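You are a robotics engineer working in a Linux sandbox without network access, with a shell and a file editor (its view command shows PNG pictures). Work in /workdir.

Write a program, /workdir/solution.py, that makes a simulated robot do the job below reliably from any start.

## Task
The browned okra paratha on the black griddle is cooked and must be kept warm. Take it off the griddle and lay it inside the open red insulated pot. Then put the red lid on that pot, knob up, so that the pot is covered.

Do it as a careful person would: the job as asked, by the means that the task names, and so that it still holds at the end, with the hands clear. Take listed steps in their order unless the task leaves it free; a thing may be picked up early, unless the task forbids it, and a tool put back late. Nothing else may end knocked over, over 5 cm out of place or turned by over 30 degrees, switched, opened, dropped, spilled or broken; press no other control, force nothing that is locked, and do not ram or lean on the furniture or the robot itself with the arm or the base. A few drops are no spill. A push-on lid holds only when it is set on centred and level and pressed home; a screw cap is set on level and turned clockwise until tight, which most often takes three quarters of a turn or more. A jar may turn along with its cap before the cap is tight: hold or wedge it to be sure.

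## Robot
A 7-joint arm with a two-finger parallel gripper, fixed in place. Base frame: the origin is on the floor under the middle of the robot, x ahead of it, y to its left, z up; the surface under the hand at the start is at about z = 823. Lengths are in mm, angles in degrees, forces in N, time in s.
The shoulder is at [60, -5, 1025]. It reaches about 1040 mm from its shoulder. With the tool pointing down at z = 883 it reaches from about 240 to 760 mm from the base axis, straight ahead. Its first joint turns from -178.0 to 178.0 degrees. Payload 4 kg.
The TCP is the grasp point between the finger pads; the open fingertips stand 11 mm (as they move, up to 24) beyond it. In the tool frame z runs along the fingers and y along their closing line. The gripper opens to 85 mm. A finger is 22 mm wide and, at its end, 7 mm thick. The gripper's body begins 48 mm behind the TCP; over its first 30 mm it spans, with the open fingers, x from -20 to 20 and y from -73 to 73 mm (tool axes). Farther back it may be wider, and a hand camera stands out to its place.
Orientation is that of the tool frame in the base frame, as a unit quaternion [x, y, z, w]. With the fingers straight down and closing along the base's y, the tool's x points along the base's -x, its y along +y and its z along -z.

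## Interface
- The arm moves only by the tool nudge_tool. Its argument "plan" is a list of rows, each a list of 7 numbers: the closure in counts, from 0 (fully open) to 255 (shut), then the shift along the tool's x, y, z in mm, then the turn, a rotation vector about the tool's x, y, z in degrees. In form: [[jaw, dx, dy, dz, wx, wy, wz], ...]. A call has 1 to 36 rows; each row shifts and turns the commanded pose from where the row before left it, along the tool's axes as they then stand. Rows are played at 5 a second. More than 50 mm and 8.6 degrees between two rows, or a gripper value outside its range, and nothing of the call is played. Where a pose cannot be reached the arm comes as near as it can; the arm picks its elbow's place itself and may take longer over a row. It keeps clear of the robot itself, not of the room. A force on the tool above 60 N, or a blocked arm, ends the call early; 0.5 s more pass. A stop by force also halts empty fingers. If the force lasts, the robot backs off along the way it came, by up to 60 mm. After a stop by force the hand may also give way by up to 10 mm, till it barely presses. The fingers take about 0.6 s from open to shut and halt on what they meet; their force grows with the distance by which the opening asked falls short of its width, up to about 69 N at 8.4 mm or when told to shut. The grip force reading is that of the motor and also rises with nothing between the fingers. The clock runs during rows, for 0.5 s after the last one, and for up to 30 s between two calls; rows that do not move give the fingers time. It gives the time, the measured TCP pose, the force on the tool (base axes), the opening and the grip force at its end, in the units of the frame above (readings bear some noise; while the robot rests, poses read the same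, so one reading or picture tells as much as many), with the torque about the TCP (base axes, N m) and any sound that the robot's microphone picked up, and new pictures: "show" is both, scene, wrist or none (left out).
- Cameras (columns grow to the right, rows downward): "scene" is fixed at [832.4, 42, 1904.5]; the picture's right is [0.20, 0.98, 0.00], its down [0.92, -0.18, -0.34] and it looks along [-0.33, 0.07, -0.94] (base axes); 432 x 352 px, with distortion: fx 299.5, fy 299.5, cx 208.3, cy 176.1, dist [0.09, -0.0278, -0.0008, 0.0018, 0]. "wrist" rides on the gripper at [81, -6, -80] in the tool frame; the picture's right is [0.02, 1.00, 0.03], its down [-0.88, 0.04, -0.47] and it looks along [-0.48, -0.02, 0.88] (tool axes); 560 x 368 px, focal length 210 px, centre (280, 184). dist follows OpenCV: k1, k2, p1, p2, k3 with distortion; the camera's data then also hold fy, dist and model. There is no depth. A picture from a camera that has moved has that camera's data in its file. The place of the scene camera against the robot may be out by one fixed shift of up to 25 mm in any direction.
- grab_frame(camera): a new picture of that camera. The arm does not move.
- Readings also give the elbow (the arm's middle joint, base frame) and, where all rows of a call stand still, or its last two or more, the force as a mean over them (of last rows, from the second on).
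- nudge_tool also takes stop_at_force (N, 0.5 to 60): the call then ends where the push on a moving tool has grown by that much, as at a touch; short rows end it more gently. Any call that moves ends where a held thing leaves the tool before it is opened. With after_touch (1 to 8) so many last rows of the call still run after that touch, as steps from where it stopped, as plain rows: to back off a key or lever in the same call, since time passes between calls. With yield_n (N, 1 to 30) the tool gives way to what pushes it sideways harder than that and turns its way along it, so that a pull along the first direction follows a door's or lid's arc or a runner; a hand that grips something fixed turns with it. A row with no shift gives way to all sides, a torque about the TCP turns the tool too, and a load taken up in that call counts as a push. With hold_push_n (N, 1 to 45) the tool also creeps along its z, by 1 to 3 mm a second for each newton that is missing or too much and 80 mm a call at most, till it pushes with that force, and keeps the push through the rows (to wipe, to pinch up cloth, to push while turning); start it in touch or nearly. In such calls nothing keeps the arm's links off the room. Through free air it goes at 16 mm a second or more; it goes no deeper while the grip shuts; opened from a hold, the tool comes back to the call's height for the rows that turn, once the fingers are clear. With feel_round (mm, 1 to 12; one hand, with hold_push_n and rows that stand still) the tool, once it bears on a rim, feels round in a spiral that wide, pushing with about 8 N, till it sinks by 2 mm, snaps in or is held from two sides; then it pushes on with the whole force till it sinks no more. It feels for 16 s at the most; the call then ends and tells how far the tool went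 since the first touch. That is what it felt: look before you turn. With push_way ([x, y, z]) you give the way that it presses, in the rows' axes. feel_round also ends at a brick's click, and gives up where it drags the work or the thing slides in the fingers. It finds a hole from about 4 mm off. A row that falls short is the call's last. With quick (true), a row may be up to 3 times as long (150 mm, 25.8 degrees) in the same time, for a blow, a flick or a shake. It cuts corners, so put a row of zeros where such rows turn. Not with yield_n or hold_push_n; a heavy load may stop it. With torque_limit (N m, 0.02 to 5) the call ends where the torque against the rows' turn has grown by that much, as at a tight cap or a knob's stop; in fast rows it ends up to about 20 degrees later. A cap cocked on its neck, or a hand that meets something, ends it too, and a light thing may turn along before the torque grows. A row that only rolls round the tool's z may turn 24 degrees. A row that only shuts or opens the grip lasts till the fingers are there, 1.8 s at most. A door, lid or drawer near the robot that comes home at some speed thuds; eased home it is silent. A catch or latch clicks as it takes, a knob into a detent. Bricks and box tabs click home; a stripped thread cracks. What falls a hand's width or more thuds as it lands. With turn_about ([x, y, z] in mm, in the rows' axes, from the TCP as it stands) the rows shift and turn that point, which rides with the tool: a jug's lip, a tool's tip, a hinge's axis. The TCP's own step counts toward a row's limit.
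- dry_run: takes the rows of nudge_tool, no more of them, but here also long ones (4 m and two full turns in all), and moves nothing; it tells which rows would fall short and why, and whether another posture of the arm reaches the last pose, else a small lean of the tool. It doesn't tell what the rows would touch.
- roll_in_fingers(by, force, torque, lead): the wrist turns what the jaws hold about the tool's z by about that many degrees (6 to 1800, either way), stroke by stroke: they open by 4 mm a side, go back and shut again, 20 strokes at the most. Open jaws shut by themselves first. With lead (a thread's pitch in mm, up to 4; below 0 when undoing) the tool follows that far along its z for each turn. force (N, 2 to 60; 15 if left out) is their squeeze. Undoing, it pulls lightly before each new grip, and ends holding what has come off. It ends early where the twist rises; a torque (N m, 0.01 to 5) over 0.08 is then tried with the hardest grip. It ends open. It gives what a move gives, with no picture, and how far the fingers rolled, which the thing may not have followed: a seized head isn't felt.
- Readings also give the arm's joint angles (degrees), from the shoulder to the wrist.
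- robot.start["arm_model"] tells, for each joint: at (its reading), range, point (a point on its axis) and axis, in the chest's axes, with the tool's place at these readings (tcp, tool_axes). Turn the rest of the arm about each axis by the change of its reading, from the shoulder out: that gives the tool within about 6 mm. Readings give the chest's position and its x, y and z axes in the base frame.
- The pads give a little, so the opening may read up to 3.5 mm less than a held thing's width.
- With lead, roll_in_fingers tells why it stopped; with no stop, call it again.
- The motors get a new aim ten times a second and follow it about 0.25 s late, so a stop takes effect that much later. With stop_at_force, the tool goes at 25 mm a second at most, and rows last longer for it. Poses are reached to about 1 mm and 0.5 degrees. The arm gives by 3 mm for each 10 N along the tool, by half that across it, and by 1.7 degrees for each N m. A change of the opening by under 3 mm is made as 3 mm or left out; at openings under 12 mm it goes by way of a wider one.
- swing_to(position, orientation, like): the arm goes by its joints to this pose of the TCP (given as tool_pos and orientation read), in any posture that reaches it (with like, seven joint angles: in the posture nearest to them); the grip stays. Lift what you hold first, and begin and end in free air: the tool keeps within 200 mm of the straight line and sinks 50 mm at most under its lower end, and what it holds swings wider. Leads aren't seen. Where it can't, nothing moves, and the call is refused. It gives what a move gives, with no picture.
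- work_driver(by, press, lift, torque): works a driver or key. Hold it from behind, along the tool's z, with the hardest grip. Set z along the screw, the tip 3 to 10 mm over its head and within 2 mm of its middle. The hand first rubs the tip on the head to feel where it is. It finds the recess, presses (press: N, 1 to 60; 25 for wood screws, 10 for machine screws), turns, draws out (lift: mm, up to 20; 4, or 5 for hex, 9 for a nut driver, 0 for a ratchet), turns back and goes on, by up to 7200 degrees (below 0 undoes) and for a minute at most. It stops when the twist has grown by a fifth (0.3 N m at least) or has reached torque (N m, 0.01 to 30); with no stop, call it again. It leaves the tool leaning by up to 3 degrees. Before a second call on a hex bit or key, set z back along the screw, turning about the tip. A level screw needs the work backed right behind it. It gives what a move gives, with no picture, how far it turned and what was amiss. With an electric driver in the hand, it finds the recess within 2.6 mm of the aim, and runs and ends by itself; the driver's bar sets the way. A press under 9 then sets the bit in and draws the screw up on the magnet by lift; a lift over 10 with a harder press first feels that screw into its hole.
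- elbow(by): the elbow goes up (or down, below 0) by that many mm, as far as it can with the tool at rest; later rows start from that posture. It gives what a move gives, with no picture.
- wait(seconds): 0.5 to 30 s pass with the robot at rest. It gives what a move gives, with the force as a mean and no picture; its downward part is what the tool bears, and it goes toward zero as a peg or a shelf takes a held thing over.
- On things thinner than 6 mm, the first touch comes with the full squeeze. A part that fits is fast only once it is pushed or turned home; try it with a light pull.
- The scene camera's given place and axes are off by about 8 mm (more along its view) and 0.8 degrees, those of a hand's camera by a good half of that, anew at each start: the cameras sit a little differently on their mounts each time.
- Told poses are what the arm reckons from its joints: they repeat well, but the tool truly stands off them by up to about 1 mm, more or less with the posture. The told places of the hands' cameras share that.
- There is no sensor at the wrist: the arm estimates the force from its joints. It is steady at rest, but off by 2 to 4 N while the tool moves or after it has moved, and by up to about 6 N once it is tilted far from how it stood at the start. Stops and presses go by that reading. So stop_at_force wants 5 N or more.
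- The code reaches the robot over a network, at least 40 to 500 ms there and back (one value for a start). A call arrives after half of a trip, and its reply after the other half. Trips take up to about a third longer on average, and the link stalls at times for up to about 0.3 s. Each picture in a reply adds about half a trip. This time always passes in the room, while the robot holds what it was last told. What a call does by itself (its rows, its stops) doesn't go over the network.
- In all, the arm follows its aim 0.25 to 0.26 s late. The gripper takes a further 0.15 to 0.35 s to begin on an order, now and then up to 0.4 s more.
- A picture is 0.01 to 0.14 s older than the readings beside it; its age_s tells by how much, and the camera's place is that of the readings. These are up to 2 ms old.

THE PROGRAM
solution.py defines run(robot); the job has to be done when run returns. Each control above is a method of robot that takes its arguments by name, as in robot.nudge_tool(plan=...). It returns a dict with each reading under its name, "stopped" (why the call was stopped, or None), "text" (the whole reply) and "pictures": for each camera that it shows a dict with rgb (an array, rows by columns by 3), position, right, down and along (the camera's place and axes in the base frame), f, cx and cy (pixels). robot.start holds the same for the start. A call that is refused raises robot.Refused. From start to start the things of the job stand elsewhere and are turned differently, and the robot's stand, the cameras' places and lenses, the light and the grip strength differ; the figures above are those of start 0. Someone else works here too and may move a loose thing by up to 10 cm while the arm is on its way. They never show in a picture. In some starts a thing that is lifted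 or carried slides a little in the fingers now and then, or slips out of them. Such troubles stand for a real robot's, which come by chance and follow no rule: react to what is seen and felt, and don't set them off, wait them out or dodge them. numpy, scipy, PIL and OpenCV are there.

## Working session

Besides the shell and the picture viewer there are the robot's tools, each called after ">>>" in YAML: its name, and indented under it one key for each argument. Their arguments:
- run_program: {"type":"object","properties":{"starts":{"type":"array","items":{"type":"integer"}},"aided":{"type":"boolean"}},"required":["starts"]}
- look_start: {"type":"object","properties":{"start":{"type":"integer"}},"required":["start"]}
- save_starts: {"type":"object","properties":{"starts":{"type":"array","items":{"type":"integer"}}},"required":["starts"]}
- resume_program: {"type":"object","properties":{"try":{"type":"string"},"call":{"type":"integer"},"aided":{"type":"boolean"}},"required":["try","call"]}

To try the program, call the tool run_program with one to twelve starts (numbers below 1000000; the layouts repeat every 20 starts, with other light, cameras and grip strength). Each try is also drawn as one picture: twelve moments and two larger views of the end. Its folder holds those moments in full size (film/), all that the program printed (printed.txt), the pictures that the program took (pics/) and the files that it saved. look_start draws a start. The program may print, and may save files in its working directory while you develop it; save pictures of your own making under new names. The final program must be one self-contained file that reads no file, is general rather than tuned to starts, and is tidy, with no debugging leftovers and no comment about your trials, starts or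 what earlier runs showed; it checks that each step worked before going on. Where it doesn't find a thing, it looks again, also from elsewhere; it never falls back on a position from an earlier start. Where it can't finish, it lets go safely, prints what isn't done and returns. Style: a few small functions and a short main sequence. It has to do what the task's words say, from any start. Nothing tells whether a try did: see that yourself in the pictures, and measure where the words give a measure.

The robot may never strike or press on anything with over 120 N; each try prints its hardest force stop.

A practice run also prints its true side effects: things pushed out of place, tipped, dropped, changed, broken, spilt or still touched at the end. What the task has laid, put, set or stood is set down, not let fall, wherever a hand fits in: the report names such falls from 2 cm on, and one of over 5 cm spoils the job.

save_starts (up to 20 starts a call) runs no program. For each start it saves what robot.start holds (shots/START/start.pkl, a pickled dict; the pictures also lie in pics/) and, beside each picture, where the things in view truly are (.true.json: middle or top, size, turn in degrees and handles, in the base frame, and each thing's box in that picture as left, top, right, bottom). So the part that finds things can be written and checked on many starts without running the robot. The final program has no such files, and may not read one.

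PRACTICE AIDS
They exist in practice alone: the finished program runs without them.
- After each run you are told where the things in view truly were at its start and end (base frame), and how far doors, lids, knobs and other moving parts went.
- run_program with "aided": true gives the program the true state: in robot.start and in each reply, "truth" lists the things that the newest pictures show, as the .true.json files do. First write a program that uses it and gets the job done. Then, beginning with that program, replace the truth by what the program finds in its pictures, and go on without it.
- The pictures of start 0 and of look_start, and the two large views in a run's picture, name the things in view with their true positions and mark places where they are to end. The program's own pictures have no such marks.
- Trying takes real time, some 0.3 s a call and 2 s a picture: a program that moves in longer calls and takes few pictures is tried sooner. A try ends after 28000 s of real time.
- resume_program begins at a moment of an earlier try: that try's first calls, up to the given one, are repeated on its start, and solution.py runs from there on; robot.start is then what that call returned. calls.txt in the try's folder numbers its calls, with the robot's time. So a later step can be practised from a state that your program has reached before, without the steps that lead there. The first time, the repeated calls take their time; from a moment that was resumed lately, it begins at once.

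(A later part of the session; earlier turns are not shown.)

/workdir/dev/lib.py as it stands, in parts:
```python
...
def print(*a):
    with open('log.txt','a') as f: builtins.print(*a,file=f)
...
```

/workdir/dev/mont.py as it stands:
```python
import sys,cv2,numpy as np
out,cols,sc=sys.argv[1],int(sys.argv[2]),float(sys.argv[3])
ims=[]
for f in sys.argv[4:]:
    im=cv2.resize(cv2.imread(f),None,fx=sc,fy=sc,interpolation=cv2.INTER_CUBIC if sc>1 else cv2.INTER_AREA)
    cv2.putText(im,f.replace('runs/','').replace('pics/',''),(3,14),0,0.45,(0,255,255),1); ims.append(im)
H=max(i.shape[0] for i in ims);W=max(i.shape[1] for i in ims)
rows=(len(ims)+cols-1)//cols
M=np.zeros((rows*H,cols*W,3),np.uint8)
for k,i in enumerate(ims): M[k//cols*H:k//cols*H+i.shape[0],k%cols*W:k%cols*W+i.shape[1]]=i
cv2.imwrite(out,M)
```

View /workdir/pics/a.png

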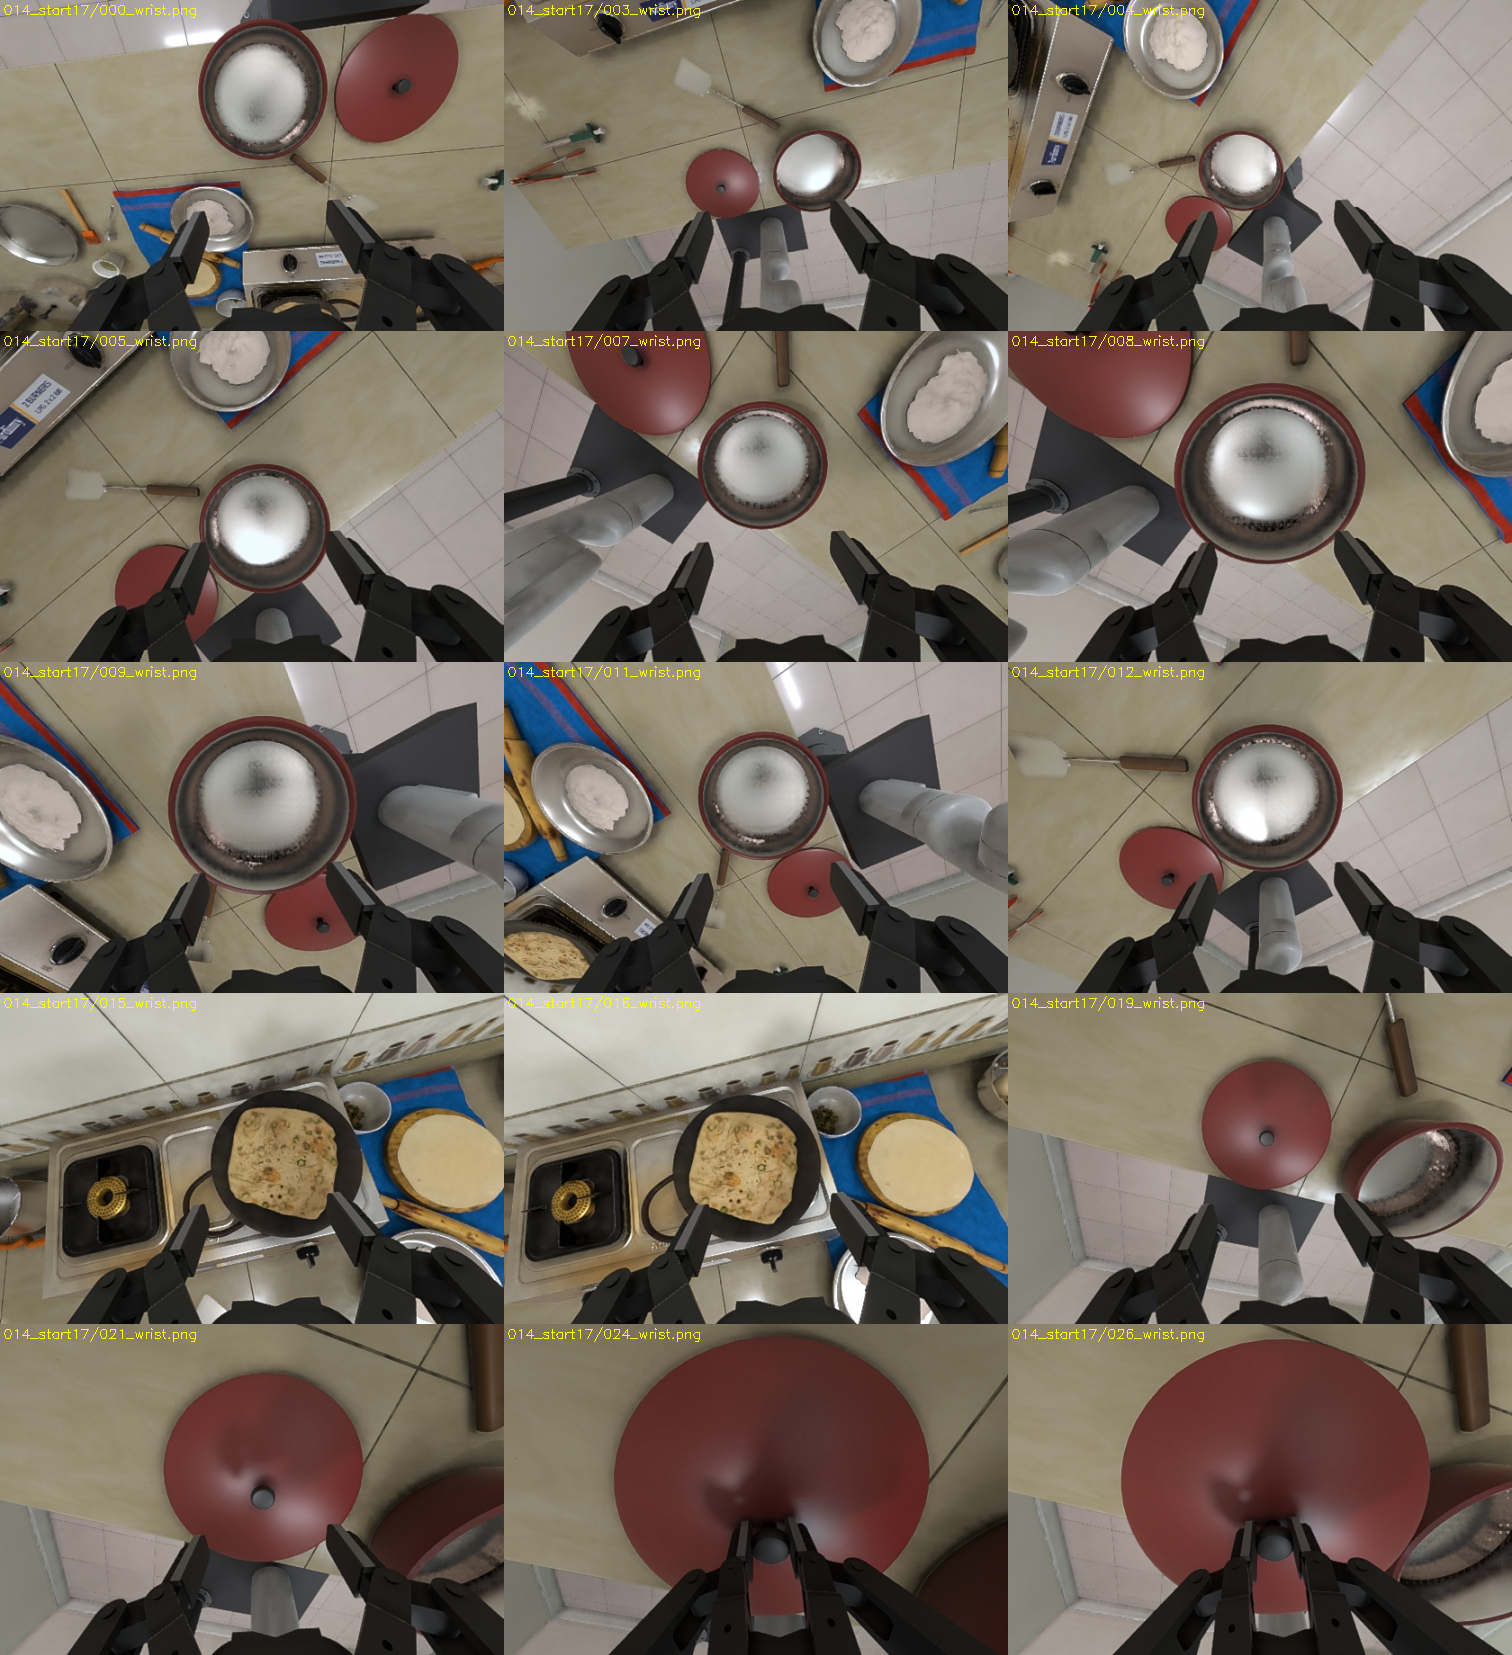

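```bash
cd /workdir; python3 - <<'E'
import pickle,glob,numpy as np
r=pickle.load(open('runs/014_start17/r00_start.pkl','rb'))
for k,v in r.items():
    if k=='pictures':
        for c,p in v.items(): print(c,{a:(b if a!='rgb' else (b.shape,b.dtype)) for a,b in p.items()})
    elif k=='truth':
        for t in v: print('  ',t)
    elif k not in('text','arm_model'): print(k,v)
for d in sorted(glob.glob('runs/014_*')):
    last={}
    for f in sorted(glob.glob(d+'/r*.pkl'))[:14]:
        r=pickle.load(open(f,'rb'))
        for t in r['truth']:
            if isinstance(t,dict) and 'centre' in t:
                c=np.array(t['centre'])
                if t['name'] in last and np.linalg.norm(c-last[t['name']][0])>3: print(f,r['time_s'],t['name'],last[t['name']],c)
                last[t['name']]=(c,r['time_s'])
E
```

```text
stopped None
time_s 0.0
tool_pos [387.6, -187.8, 1131.5]
orientation [0.0, 1.0, 0.0, 0.0]
ft_force [0.0, 0.0, 0.0]
moment [0.0, 0.0, 0.0]
grip_width 85.2
gripper_force 0.1
joint angles [-2.0, 9.0, 34.2, 82.2, -5.0, 90.3, -144.1]
elbow [128.8, -9.0, 1440.1]
chest position [-0.1, -0.2, 1025.0]
chest axes [[1.0, 0.0003, 0.0], [-0.0003, 1.0, 0.0], [0.0, 0.0, 1.0]]
   {'name': 'okra paratha', 'centre': [917.0, -126.0, 959.0], 'corners': [[1011.0, -84.0, 961.0], [880.0, -36.0, 961.0], [816.0, -148.0, 963.0], [949.0, -216.0, 960.0]], 'top_z': 964.0}
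   {'name': 'casserole', 'top': [317.0, -173.0, 835.0], 'size': [150.0, 150.0], 'yaw': -6.0}
   {'name': 'casserole lid', 'centre': [323.0, 105.0, 845.0], 'size': [241.0, 241.0, 37.0], 'yaw': 96.0, 'tilt': 0, 'foot_top_z': [827.0, 864.0]}
   {'name': 'insulated bread casserole', 'centre': [317.0, -173.0, 862.0], 'size': [232.0, 232.0, 71.0], 'yaw': -6.0, 'tilt': 0, 'foot_top_z': [827.0, 898.0]}
   {'name': 'steel turner', 'centre': [560.0, 5.0, 835.0], 'size': [310.0, 71.0, 17.0], 'yaw': -133.0, 'tilt': 0, 'foot_top_z': [825.0, 844.0]}
   {'name': 'steel flour plate', 'centre': [618.0, -337.0, 847.0], 'size': [232.0, 232.0, 35.0], 'yaw': -90.0, 'tilt': 0, 'foot_top_z': [830.0, 865.0]}
   {'name': 'right burner knob', 'centre': [746.0, -133.0, 902.0], 'handles': [[736.0, -133.0, 907.0]], 'moves': 'turns', 'axis': [-0.89, 0.01, 0.45], 'pivot': [761.0, -133.0, 894.0], 'now': 0.0, 'shut_open': [0.0, 170.0]}
scene {'position': array([ 535.6,  184.5, 1925.1]), 'right': array([-0.9993,  0.0378,  0.    ]), 'down': array([ 0.0368,  0.9745, -0.2215]), 'along': array([-0.0084, -0.2213, -0.9752]), 'f': 309.8, 'cx': 210.0, 'cy': 170.1, 'fy': 310.7, 'dist': array([0.1   , 0.0063, 0.0007, 0.0009, 0.    ]), 'model': 'radial', 'age_s': 0.124, 'rgb': ((352, 432, 3), dtype('uint8'))}
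wrist {'position': array([ 307.7, -184. , 1213.6]), 'right': array([ 0.1151,  0.9933, -0.0129]), 'down': array([ 0.9136, -0.1008,  0.3939]), 'along': array([ 0.39  , -0.0572, -0.919 ]), 'f': 179.7, 'cx': 280.0, 'cy': 184.0, 'age_s': 0.055, 'rgb': ((368, 560, 3), dtype('uint8'))}
runs/014_start13/r09_par.pkl 28.8 fried okra slice (array([ 957., -358.,  842.]), 28.8) [ 943. -367.  837.]
runs/014_start13/r09_par.pkl 28.8 fried okra slice (array([ 943., -367.,  837.]), 28.8) [ 984. -359.  843.]
runs/014_start13/r09_par.pkl 28.8 fried okra slice (array([ 984., -359.,  843.]), 28.8) [ 973. -374.  841.]
runs/014_start13/r09_par.pkl 28.8 fried okra slice (array([ 973., -374.,  841.]), 28.8) [1007. -363.  835.]
runs/014_start13/r10_par.pkl 29.8 fried okra slice (array([1007., -363.,  835.]), 28.8) [ 961. -336.  845.]
runs/014_start13/r10_par.pkl 29.8 fried okra slice (array([ 961., -336.,  845.]), 29.8) [ 957. -358.  842.]
runs/014_start13/r10_par.pkl 29.8 fried okra slice (array([ 957., -358.,  842.]), 29.8) [ 975. -348.  843.]
runs/014_start13/r10_par.pkl 29.8 fried okra slice (array([ 975., -348.,  843.]), 29.8) [ 943. -367.  837.]
runs/014_start13/r10_par.pkl 29.8 fried okra slice (array([ 943., -367.,  837.]), 29.8) [ 984. -359.  843.]
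runs/014_start13/r10_par.pkl 29.8 fried okra slice (array([ 984., -359.,  843.]), 29.8) [ 994. -353.  838.]
runs/014_start13/r10_par.pkl 29.8 fried okra slice (array([ 994., -353.,  838.]), 29.8) [1007. -363.  835.]
runs/014_start14/r09_par.pkl 29.8 fried okra slice (array([ 917., -459.,  845.]), 29.8) [ 902. -467.  840.]
runs/014_start14/r09_par.pkl 29.8 fried okra slice (array([ 902., -467.,  840.]), 29.8) [ 966. -468.  838.]
runs/014_start14/r10_par.pkl 31.5 fried okra slice (array([ 966., -468.,  838.]), 29.8) [ 917. -459.  845.]
runs/014_start14/r10_par.pkl 31.5 fried okra slice (array([ 917., -459.,  845.]), 31.5) [ 935. -450.  845.]
runs/014_start14/r10_par.pkl 31.5 fried okra slice (array([ 935., -450.,  845.]), 31.5) [ 902. -467.  840.]
runs/014_start14/r10_par.pkl 31.5 fried okra slice (array([ 902., -467.,  840.]), 31.5) [ 966. -468.  838.]
runs/014_start14/r13_held.pkl 41.6 casserole lid (array([323.,  70., 843.]), 38.0) [355. 113. 843.]
runs/014_start15/r09_par.pkl 33.3 fried okra slice (array([ 948., -320.,  831.]), 33.3) [ 986. -295.  827.]
runs/014_start15/r09_par.pkl 33.3 fried okra slice (array([ 986., -295.,  827.]), 33.3) [ 935. -329.  826.]
runs/014_start15/r09_par.pkl 33.3 fried okra slice (array([ 935., -329.,  826.]), 33.3) [ 976. -321.  832.]
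runs/014_start15/r09_par.pkl 33.3 fried okra slice (array([ 976., -321.,  832.]), 33.3) [ 964. -336.  830.]
runs/014_start15/r10_par.pkl 35.3 fried okra slice (array([ 964., -336.,  830.]), 33.3) [ 945. -308.  831.]
runs/014_start15/r10_par.pkl 35.3 fried okra slice (array([ 945., -308.,  831.]), 35.3) [ 965. -298.  830.]
runs/014_start15/r10_par.pkl 35.3 fried okra slice (array([ 965., -298.,  830.]), 35.3) [ 948. -320.  831.]
runs/014_start15/r10_par.pkl 35.3 fried okra slice (array([ 948., -320.,  831.]), 35.3) [ 976. -298.  831.]
runs/014_start15/r10_par.pkl 35.3 fried okra slice (array([ 976., -298.,  831.]), 35.3) [ 966. -310.  831.]
runs/014_start15/r10_par.pkl 35.3 fried okra slice (array([ 966., -310.,  831.]), 35.3) [ 935. -329.  826.]
runs/014_start15/r10_par.pkl 35.3 fried okra slice (array([ 935., -329.,  826.]), 35.3) [ 986. -295.  827.]
runs/014_start15/r10_par.pkl 35.3 fried okra slice (array([ 986., -295.,  827.]), 35.3) [ 976. -321.  832.]
runs/014_start16/r09_par.pkl 32.8 fried okra slice (array([ 388., -972.,  841.]), 32.8) [ 372. -967.  835.]
runs/014_start16/r09_par.pkl 32.8 fried okra slice (array([ 372., -967.,  835.]), 32.8) [ 405. -992.  841.]
runs/014_start16/r09_par.pkl 32.8 fried okra slice (array([ 405., -992.,  841.]), 32.8) [ 386. -994.  839.]
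runs/014_start16/r10_par.pkl 34.5 fried okra slice (array([ 386., -994.,  839.]), 32.8) [ 407. -959.  843.]
runs/014_start16/r10_par.pkl 34.5 fried okra slice (array([ 407., -959.,  843.]), 34.5) [ 395. -962.  841.]
runs/014_start16/r10_par.pkl 34.5 fried okra slice (array([ 395., -962.,  841.]), 34.5) [ 388. -972.  841.]
runs/014_start16/r10_par.pkl 34.5 fried okra slice (array([ 388., -972.,  841.]), 34.5) [ 407. -979.  841.]
runs/014_start16/r10_par.pkl 34.5 fried okra slice (array([ 407., -979.,  841.]), 34.5) [ 372. -967.  835.]
runs/014_start16/r10_par.pkl 34.5 fried okra slice (array([ 372., -967.,  835.]), 34.5) [ 405. -992.  841.]
runs/014_start16/r10_par.pkl 34.5 fried okra slice (array([ 405., -992.,  841.]), 34.5) [ 416. -996.  836.]
runs/014_start16/r10_par.pkl 34.5 fried okra slice (array([ 416., -996.,  836.]), 34.5) [ 386. -994.  839.]
runs/014_start17/r09_par.pkl 34.5 fried okra slice (array([ 980., -330.,  848.]), 34.5) [ 966. -339.  842.]
runs/014_start17/r09_par.pkl 34.5 fried okra slice (array([ 966., -339.,  842.]), 34.5) [1007. -331.  849.]
runs/014_start17/r09_par.pkl 34.5 fried okra slice (array([1007., -331.,  849.]), 34.5) [1030. -335.  840.]
runs/014_start17/r10_par.pkl 36.6 fried okra slice (array([1030., -335.,  840.]), 34.5) [ 980. -330.  848.]
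runs/014_start17/r10_par.pkl 36.6 fried okra slice (array([ 980., -330.,  848.]), 36.6) [ 998. -320.  848.]
runs/014_start17/r10_par.pkl 36.6 fried okra slice (array([ 998., -320.,  848.]), 36.6) [ 966. -339.  842.]
runs/014_start17/r10_par.pkl 36.6 fried okra slice (array([ 966., -339.,  842.]), 36.6) [1030. -335.  840.]
runs/014_start18/r09_par.pkl 33.5 fried okra slice (array([ 971., -301.,  847.]), 33.5) [ 957. -309.  842.]
runs/014_start18/r10_par.pkl 35.5 fried okra slice (array([ 957., -309.,  842.]), 33.5) [ 971. -301.  847.]
runs/014_start18/r10_par.pkl 35.5 fried okra slice (array([ 971., -301.,  847.]), 35.5) [ 957. -309.  842.]
runs/014_start18/r10_par.pkl 35.5 fried okra slice (array([ 957., -309.,  842.]), 35.5) [1021. -308.  840.]
runs/014_start18/r13_held.pkl 46.4 casserole lid (array([341., 117., 845.]), 42.7) [433. 150. 845.]
runs/014_start19/r09_par.pkl 33.6 fried okra slice (array([ 937., -383.,  839.]), 33.6) [ 923. -392.  834.]
runs/014_start19/r09_par.pkl 33.6 fried okra slice (array([ 923., -392.,  834.]), 33.6) [ 987. -390.  831.]
runs/014_start19/r10_par.pkl 35.7 fried okra slice (array([ 987., -390.,  831.]), 33.6) [ 937. -383.  839.]
runs/014_start19/r10_par.pkl 35.7 fried okra slice (array([ 937., -383.,  839.]), 35.7) [ 955. -374.  839.]
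runs/014_start19/r10_par.pkl 35.7 fried okra slice (array([ 955., -374.,  839.]), 35.7) [ 923. -392.  834.]
runs/014_start19/r10_par.pkl 35.7 fried okra slice (array([ 923., -392.,  834.]), 35.7) [ 987. -390.  831.]
runs/014_start19/r12_lid.pkl 44.3 casserole lid (array([319., 325., 837.]), 42.7) [323. 318. 837.]
runs/014_start19/r13_held.pkl 48.1 casserole lid (array([323., 318., 837.]), 44.3) [347. 277. 837.]
runs/014_start21/r09_par.pkl 31.6 pan support (array([922., 136., 931.]), 31.6) [927. 476. 931.]
runs/014_start21/r09_par.pkl 31.6 fried okra slice (array([979., -56., 839.]), 31.6) [965. -65. 834.]
runs/014_start21/r09_par.pkl 31.6 fried okra slice (array([965., -65., 834.]), 31.6) [1017.  -32.  835.]
runs/014_start21/r09_par.pkl 31.6 fried okra slice (array([1017.,  -32.,  835.]), 31.6) [1006.  -57.  840.]
runs/014_start21/r10_par.pkl 32.8 pan support (array([927., 476., 931.]), 31.6) [922. 136. 931.]
runs/014_start21/r10_par.pkl 32.8 fried okra slice (array([1006.,  -57.,  840.]), 31.6) [983. -34. 841.]
runs/014_start21/r10_par.pkl 32.8 fried okra slice (array([983., -34., 841.]), 32.8) [996. -34. 838.]
runs/014_start21/r10_par.pkl 32.8 fried okra slice (array([996., -34., 838.]), 32.8) [979. -56. 839.]
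runs/014_start21/r10_par.pkl 32.8 fried okra slice (array([979., -56., 839.]), 32.8) [997. -46. 839.]
runs/014_start21/r10_par.pkl 32.8 fried okra slice (array([997., -46., 839.]), 32.8) [965. -65. 834.]
runs/014_start21/r10_par.pkl 32.8 fried okra slice (array([965., -65., 834.]), 32.8) [1017.  -32.  835.]
runs/014_start21/r10_par.pkl 32.8 fried okra slice (array([1017.,  -32.,  835.]), 32.8) [1006.  -57.  840.]
runs/014_start23/r09_par.pkl 31.6 fried okra slice (array([ 997., -247.,  846.]), 31.6) [ 984. -258.  841.]
runs/014_start23/r09_par.pkl 31.6 fried okra slice (array([ 984., -258.,  841.]), 31.6) [1025. -246.  847.]
runs/014_start23/r09_par.pkl 31.6 fried okra slice (array([1025., -246.,  847.]), 31.6) [1048. -248.  839.]
runs/014_start23/r10_par.pkl 33.5 fried okra slice (array([1048., -248.,  839.]), 31.6) [ 997. -247.  846.]
runs/014_start23/r10_par.pkl 33.5 fried okra slice (array([ 997., -247.,  846.]), 33.5) [1014. -236.  847.]
runs/014_start23/r10_par.pkl 33.5 fried okra slice (array([1014., -236.,  847.]), 33.5) [ 984. -258.  841.]
runs/014_start23/r10_par.pkl 33.5 fried okra slice (array([ 984., -258.,  841.]), 33.5) [1025. -246.  847.]
runs/014_start23/r10_par.pkl 33.5 fried okra slice (array([1025., -246.,  847.]), 33.5) [1048. -248.  839.]
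runs/014_start23/r13_held.pkl 44.8 casserole lid (array([273., 324., 844.]), 40.5) [269. 320. 844.]
runs/014_start27/r09_par.pkl 36.1 fried okra slice (array([ 983., -313.,  839.]), 36.1) [ 966. -324.  839.]
runs/014_start27/r09_par.pkl 36.1 fried okra slice (array([ 966., -324.,  839.]), 36.1) [1002. -298.  835.]
runs/014_start27/r09_par.pkl 36.1 fried okra slice (array([1002., -298.,  835.]), 36.1) [ 953. -334.  833.]
runs/014_start27/r09_par.pkl 36.1 fried okra slice (array([ 953., -334.,  833.]), 36.1) [1016. -327.  831.]
runs/014_start27/r10_par.pkl 38.3 fried okra slice (array([1016., -327.,  831.]), 36.1) [ 966. -324.  839.]
runs/014_start27/r10_par.pkl 38.3 fried okra slice (array([ 966., -324.,  839.]), 38.3) [ 983. -313.  839.]
runs/014_start27/r10_par.pkl 38.3 fried okra slice (array([ 983., -313.,  839.]), 38.3) [ 953. -334.  833.]
runs/014_start27/r10_par.pkl 38.3 fried okra slice (array([ 953., -334.,  833.]), 38.3) [1002. -298.  835.]
runs/014_start27/r10_par.pkl 38.3 fried okra slice (array([1002., -298.,  835.]), 38.3) [1016. -327.  831.]
```

```bash
cd /workdir; for s in 13 15 16 17 21 23 27; do echo == $s; grep -E "^held" runs/014_start$s/log.txt | cut -c1-110 | head -6; done
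```

```text
== 13
held t 39.5 p [292.3, 107.6, 859.1] f [1.2, 0.9, -0.9] m [-0.27, 0.3, 0.0] w 26.8 67.9 j [14.5, 13.0, -11.8, 1
held t 41.5 p [291.9, 108.5, 952.1] f [-0.7, 1.2, -2.7] m [-0.25, -0.09, -0.21] w 26.8 68.3 j [12.1, 0.5, -12.
held t 47.6 p [345.8, -341.2, 943.0] f [1.4, 0.7, -0.3] m [-0.21, 0.29, -0.08] w 26.8 68.0 j [-34.9, 24.8, 22.
held t 51.7 p [346.5, -341.9, 922.3] f [-1.5, 0.5, -0.3] m [-0.28, -0.34, -0.05] w 26.8 67.3 j [-35.3, 26.3, 2
== 15
held t 47.5 p [302.9, 238.8, 846.8] f [-0.6, -0.4, 3.4] m [-0.43, -0.24, -0.35] w 27.4 28.3 j [44.4, 22.3, 0.4
held t 49.7 p [303.9, 239.1, 940.2] f [1.4, -0.5, -2.4] m [0.05, 0.3, 0.04] w 27.4 28.3 j [44.0, 12.0, -0.1, 1
held t 57.3 p [266.1, -296.5, 931.2] f [1.0, -1.7, -0.2] m [0.06, 0.05, -0.19] w 27.4 28.3 j [-21.0, 18.1, 44.
held t 60.8 p [266.3, -296.2, 917.0] f [-0.7, -1.0, -1.4] m [0.15, -0.29, -0.01] w 27.4 27.6 j [-21.9, 19.5, 4
held t 63.2 p [266.5, -295.7, 916.6] f [-1.1, 0.7, 4.0] m [-0.24, -0.12, -0.13] w 27.4 28.1 j [-20.3, 19.8, 45
held t 65.7 p [266.4, -295.9, 913.0] f [0.5, -2.8, -0.1] m [0.14, 0.08, -0.13] w 27.4 28.3 j [-19.3, 20.6, 47.
== 16
held t 46.8 p [331.4, -145.2, 857.1] f [0.6, -1.2, 0.0] m [0.13, 0.03, -0.02] w 27.3 25.0 j [-29.5, 17.8, -0.9
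held t 49.8 p [332.5, -144.7, 949.9] f [-0.9, -0.1, -2.1] m [0.01, -0.21, -0.2] w 27.3 25.4 j [-29.2, 7.1, -0.
held t 56.1 p [21.0, -403.3, 941.0] f [1.0, 0.3, -2.0] m [0.03, 0.13, -0.07] w 27.3 24.8 j [-75.0, 20.6, 28.0,
held t 60.5 p [21.2, -405.4, 920.2] f [-0.7, 1.4, -0.5] m [-0.27, -0.33, 0.05] w 27.3 25.0 j [-75.6, 22.6, 27.
== 17
held t 49.0 p [323.0, 105.4, 863.4] f [0.1, 2.1, 5.6] m [-1.49, -0.08, -0.19] w 26.8 48.9 j [17.7, 14.8, -4.5,
held t 52.0 p [323.3, 105.2, 957.3] f [0.2, 0.7, -2.3] m [-0.05, 0.01, -0.03] w 26.8 48.5 j [16.8, 3.3, -4.9, 
held t 57.8 p [315.8, -173.1, 948.2] f [0.5, 0.8, -1.7] m [-0.06, -0.02, -0.05] w 26.8 49.2 j [-15.1, 7.2, 21.
held t 61.7 p [316.8, -172.8, 932.1] f [1.5, -0.3, -0.1] m [0.08, 0.0, -0.1] w 26.8 48.8 j [-15.5, 8.9, 21.7, 
held t 64.3 p [316.4, -172.3, 931.9] f [0.1, 0.8, 2.2] m [0.25, -0.38, 0.06] w 26.8 49.7 j [-14.5, 8.9, 22.8, 
held t 66.8 p [316.6, -172.6, 931.9] f [0.4, 1.1, 1.4] m [-0.32, -0.13, -0.06] w 26.8 48.8 j [-13.6, 9.0, 23.8
== 21
held t 44.4 p [333.5, 385.7, 855.5] f [1.0, -0.5, 1.7] m [0.17, 0.21, 0.12] w 26.4 86.5 j [48.4, 34.9, -9.4, 9
held t 46.7 p [333.8, 386.6, 948.1] f [0.5, -0.3, -1.8] m [-0.09, 0.09, -0.02] w 26.4 86.6 j [47.5, 28.0, -10.
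held t 52.6 p [302.0, -13.5, 939.0] f [-0.1, 0.1, -1.5] m [-0.15, 0.02, 0.07] w 26.4 86.3 j [9.5, -0.7, 13.1, 
held t 56.9 p [302.2, -13.7, 918.2] f [-0.3, -0.5, 3.3] m [0.29, 0.1, 0.12] w 26.4 86.2 j [9.3, 1.8, 13.1, 132
== 23
held t 44.8 p [272.4, 325.2, 862.5] f [0.0, -1.0, 1.0] m [-0.1, -0.35, -0.27] w 27.5 34.0 j [44.2, 26.4, -16.8
held t 47.2 p [272.3, 324.2, 954.7] f [1.0, 0.5, -3.7] m [0.01, 0.09, -0.21] w 27.5 33.8 j [41.6, 17.8, -19.2,
held t 53.0 p [329.6, -79.8, 947.5] f [0.7, 2.2, -1.2] m [-0.33, 0.1, -0.15] w 27.5 34.2 j [-3.9, 3.9, 13.6, 1
held t 56.4 p [331.0, -79.1, 932.2] f [0.8, 1.0, 0.2] m [-0.35, 0.06, 0.13] w 27.5 33.9 j [-4.0, 5.7, 13.5, 12
held t 58.7 p [330.8, -79.0, 930.5] f [-0.1, -1.1, 3.2] m [-0.07, 0.19, 0.1] w 27.3 34.1 j [-3.4, 5.8, 14.1, 1
held t 61.0 p [330.3, -79.0, 930.3] f [0.8, 0.6, 1.2] m [-0.08, -0.29, 0.19] w 27.3 34.3 j [-2.8, 5.8, 14.8, 1
== 27
held t 52.1 p [272.3, 343.9, 856.0] f [-1.3, 0.0, -0.5] m [-0.05, -0.12, 0.16] w 27.1 22.5 j [46.2, 28.5, -16.
held t 54.5 p [271.5, 343.5, 947.6] f [-0.6, 1.1, -2.9] m [-0.17, -0.05, -0.02] w 27.1 22.6 j [43.8, 20.1, -19
held t 63.0 p [288.2, -175.4, 939.7] f [-0.5, 0.9, -2.7] m [0.02, -0.02, 0.17] w 27.1 22.9 j [-15.8, 5.4, 24.1
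held t 66.2 p [288.9, -175.2, 929.4] f [-0.8, -0.2, -1.8] m [0.06, 0.09, 0.27] w 27.1 21.9 j [-16.0, 6.5, 24.0
held t 68.9 p [288.6, -175.0, 929.3] f [-1.0, -1.4, -0.1] m [0.31, -0.09, 0.08] w 27.1 22.7 j [-15.2, 6.4, 24.
held t 71.5 p [287.6, -175.0, 926.2] f [-1.4, 0.1, -1.1] m [0.06, -0.23, 0.05] w 27.1 22.2 j [-14.7, 6.7, 25.7
```

```bash
cd /workdir; cat runs/014_start17/pics/003_wrist.json; echo; head -c 1500 runs/014_start17/calls.txt; python3 - <<'E'
import pickle,glob,numpy as np
for d in sorted(glob.glob('runs/014_*')):
    out=[]
    for f in sorted(glob.glob(d+'/r*.pkl'))[11:18]:
        r=pickle.load(open(f,'rb'))
        for t in r['truth']:
            if isinstance(t,dict) and t['name']=='casserole lid':
                out.append((r['time_s'],(np.array(t['centre'])-r['tool_pos']).round().astype(int).tolist(),t['tilt']))
    print(d[-7:],*out)
E
grep -h -E "variant|^close" runs/013_start*/log.txt | cut -c1-120; python3 dev/mont.py pics/a.png 4 0.9 shots/{0,3,5,7,9,10,12,16}/pics/000_scene.png
```

```text
{"position": [506.1, -70.0, 1304.5], "right": [-0.2598, -0.9652, -0.0268], "down": [-0.9204, 0.2392, 0.3093], "along": [-0.2922, 0.105, -0.9506], "f": 179.7, "cx": 280.0, "cy": 184.0, "age_s": 0.027}
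1 8.1 s swing_to
2 9.4 s nudge_tool
3 11.6 s nudge_tool
4 13.6 s nudge_tool
5 16.8 s nudge_tool
6 18.4 s nudge_tool
7 23.4 s nudge_tool
8 25.0 s nudge_tool
9 28.1 s nudge_tool
10 31.2 s nudge_tool
11 34.5 s nudge_tool
12 36.6 s nudge_tool
13 40.1 s nudge_tool
14 42.3 s nudge_tool
15 43.9 s nudge_tool
16 45.8 s nudge_tool
17 46.8 s nudge_tool
18 49.0 s nudge_tool
19 52.0 s nudge_tool
20 55.4 s nudge_tool
21 57.8 s nudge_tool
22 61.7 s nudge_tool
23 64.3 s nudge_tool
24 66.8 s nudge_tool
25 69.3 s nudge_tool
26 71.9 s nudge_tool
27 74.5 s nudge_tool
28 77.0 s nudge_tool
29 79.4 s nudge_tool
30 80.8 s nudge_tool
start13 (34.5, [1, 0, -204], 0) (35.8, [-1, 1, -92], 0) (39.5, [1, -1, -19], 0) (41.5, [0, 0, -19], 0) (47.6, [0, -1, -19], 0) (51.7, [0, 0, -19], 0) (54.4, [0, -1, -119], 0)
start14 (36.8, [0, 0, -201], 0) (38.0, [0, -1, -90], 0) (41.6, [32, 43, -18], 0) (43.8, [32, 43, -110], 0) (50.7, [85, 495, -103], 0) (55.7, [85, 496, -72], 0) (59.2, [85, 497, -181], 0)
start15 (41.3, [0, -1, -201], 0) (42.7, [-1, 0, -91], 0) (47.5, [0, 0, -18], 0) (49.7, [0, 0, -18], 0) (57.3, [0, 0, -18], 0) (60.8, [0, 0, -18], 0) (63.2, [0, 0, -18], 0)
start16 (40.7, [1, 0, -201], 0) (42.2, [0, 0, -93], 0) (46.8, [1, 0, -19], 0) (49.8, [0, 0, -19], 0) (56.1, [0, -1, -19], 0) (60.5, [0, -1, -18], 0) (63.8, [0, -1, -120], 0)
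start17 (42.3, [0, 0, -202], 0) (43.9, [0, 0, -92], 0) (49.0, [0, 0, -18], 0) (52.0, [0, 0, -20], 0) (57.8, [0, 0, -23], 0) (61.7, [-1, 1, -23], 0) (64.3, [0, 0, -24], 0)
start18 (41.2, [1, 1, -201], 0) (42.7, [0, 0, -91], 0) (46.4, [92, 33, -18], 0) (48.6, [92, 33, -111], 0) (54.5, [117, 428, -103], 0) (59.8, [116, 428, -70], 0) (63.0, [117, 428, -181], 0)
start19 (42.7, [2, 0, -202], 0) (44.3, [3, -7, -91], 0) (48.1, [28, -48, -19], 0) (50.7, [28, -48, -111], 0) (58.9, [66, 549, -104], 0) (64.5, [66, 549, -71], 0) (67.9, [66, 550, -182], 0)
start21 (38.6, [0, 0, -203], 0) (40.1, [-1, 0, -91], 0) (44.4, [0, 0, -18], 0) (46.7, [0, 0, -19], 0) (52.6, [0, 0, -18], 0) (56.9, [1, 0, -18], 0) (60.1, [2, 0, -118], 0)
start23 (39.1, [0, 0, -200], 0) (40.5, [0, 1, -92], 0) (44.8, [-3, -5, -18], 0) (47.2, [-3, -5, -19], 0) (53.0, [-7, 2, -18], 0) (56.4, [-6, 2, -19], 1) (58.7, [-5, 2, -18], 3)
start27 (45.4, [1, 0, -202], 0) (47.4, [-1, 0, -92], 0) (52.1, [1, 0, -20], 0) (54.5, [0, 0, -20], 0) (63.0, [0, -1, -23], 0) (66.2, [0, 0, -23], 0) (68.9, [0, 0, -23], 0)
variant (55, [3.3])
close t 19.7 p [850.6, -116.4, 973.2] f [-1.1, 0.4, 3.0] m [-0.04, -0.42, 0.08] w 3.1 2.2 j [-10.1, 53.9, -5.1, 41.5, 5.
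variant (70, [50, 30, 12, 3])
close t 18.8 p [806.4, -247.0, 980.6] f [1.8, -1.5, 3.5] m [0.46, -0.14, 0.11] w 2.8 6.1 j [-19.2, 50.8, -1.7, 46.2, 1.2
variant (45, [12, 3])
close t 17.4 p [612.3, -595.3, 980.4] f [-1.3, -0.6, 3.1] m [-0.04, -0.24, 0.18] w 2.7 3.6 j [-48.4, 54.2, -3.8, 40.5, 3
variant (55, [0])
close t 21.0 p [414.6, -759.9, 971.2] f [-1.7, -0.3, 2.4] m [-0.18, -0.32, 0.1] w 0.0 68.8 j [-62.1, 56.7, 10.6, 38.7, -
variant (55, [30, 12, 0])
close t 32.2 p [822.6, -178.7, 977.0] f [-0.4, -1.9, 3.7] m [0.09, -0.05, 0.29] w 1.5 18.4 j [-13.0, 50.5, 1.0, 47.4, -1
variant (55, [30, 12, 1.5])
close t 28.0 p [825.5, -115.3, 974.5] f [0.9, 1.5, 1.4] m [-0.5, -0.14, -0.07] w 2.0 9.5 j [-8.0, 49.0, 1.7, 50.8, -1.7,
variant (55, [30, 12, 2.5])
close t 24.3 p [834.4, -134.6, 969.2] f [-0.9, -0.2, 5.2] m [0.0, -0.14, 0.08] w 2.4 5.6 j [-9.9, 51.4, 0.4, 47.0, -0.5,
variant (55, [30, 12, 3.3])
close t 18.4 p [854.5, -89.2, 986.2] f [0.8, 0.7, 4.6] m [0.05, 0.09, -0.11] w 2.3 6.1 j [-6.2, 53.8, 1.1, 38.7, -1.2, 5
```

View /workdir/pics/a.png

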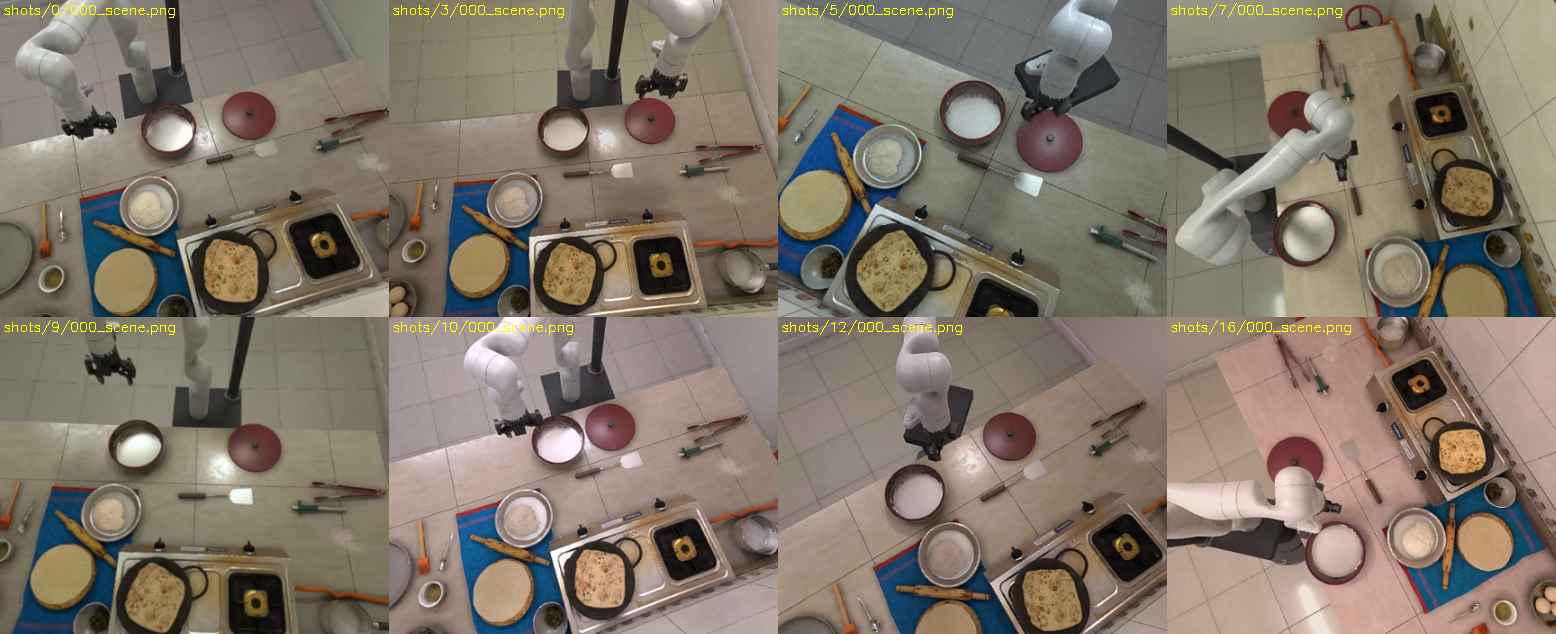

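```bash
cd /workdir; cat > dev/t1.py <<'E'
import pickle,numpy as np,cv2
rows=[]
src=[(f'shots/{s}/start.pkl','scene') for s in (5,7,16,9)]+[(f'runs/014_start{s}/r01_survey.pkl','wrist') for s in (13,15,21)]
for f,c in src:
    rgb=pickle.load(open(f,'rb'))['pictures'][c]['rgb']
    rgb=cv2.resize(rgb,(380,260),interpolation=cv2.INTER_AREA)
    L=np.log(rgb.astype(np.float32)+10)
    L-=np.median((L-L.mean(2,keepdims=True)).reshape(-1,3),0)
    a=L[...,0]-L[...,1]; b=L[...,1]-L[...,2]
    g=lambda x:np.repeat(np.clip(x*255,0,255).astype(np.uint8)[...,None],3,2)
    rows.append(np.hstack([rgb[...,::-1],g(a*1.3+.2),g((a-.5*np.maximum(b,0))*1.3+.2),g((np.minimum(b,3*a))*1.5+.2)]))
cv2.imwrite('pics/a.png',np.vstack(rows))
E
python3 dev/t1.py
```

```text
(no output)
```

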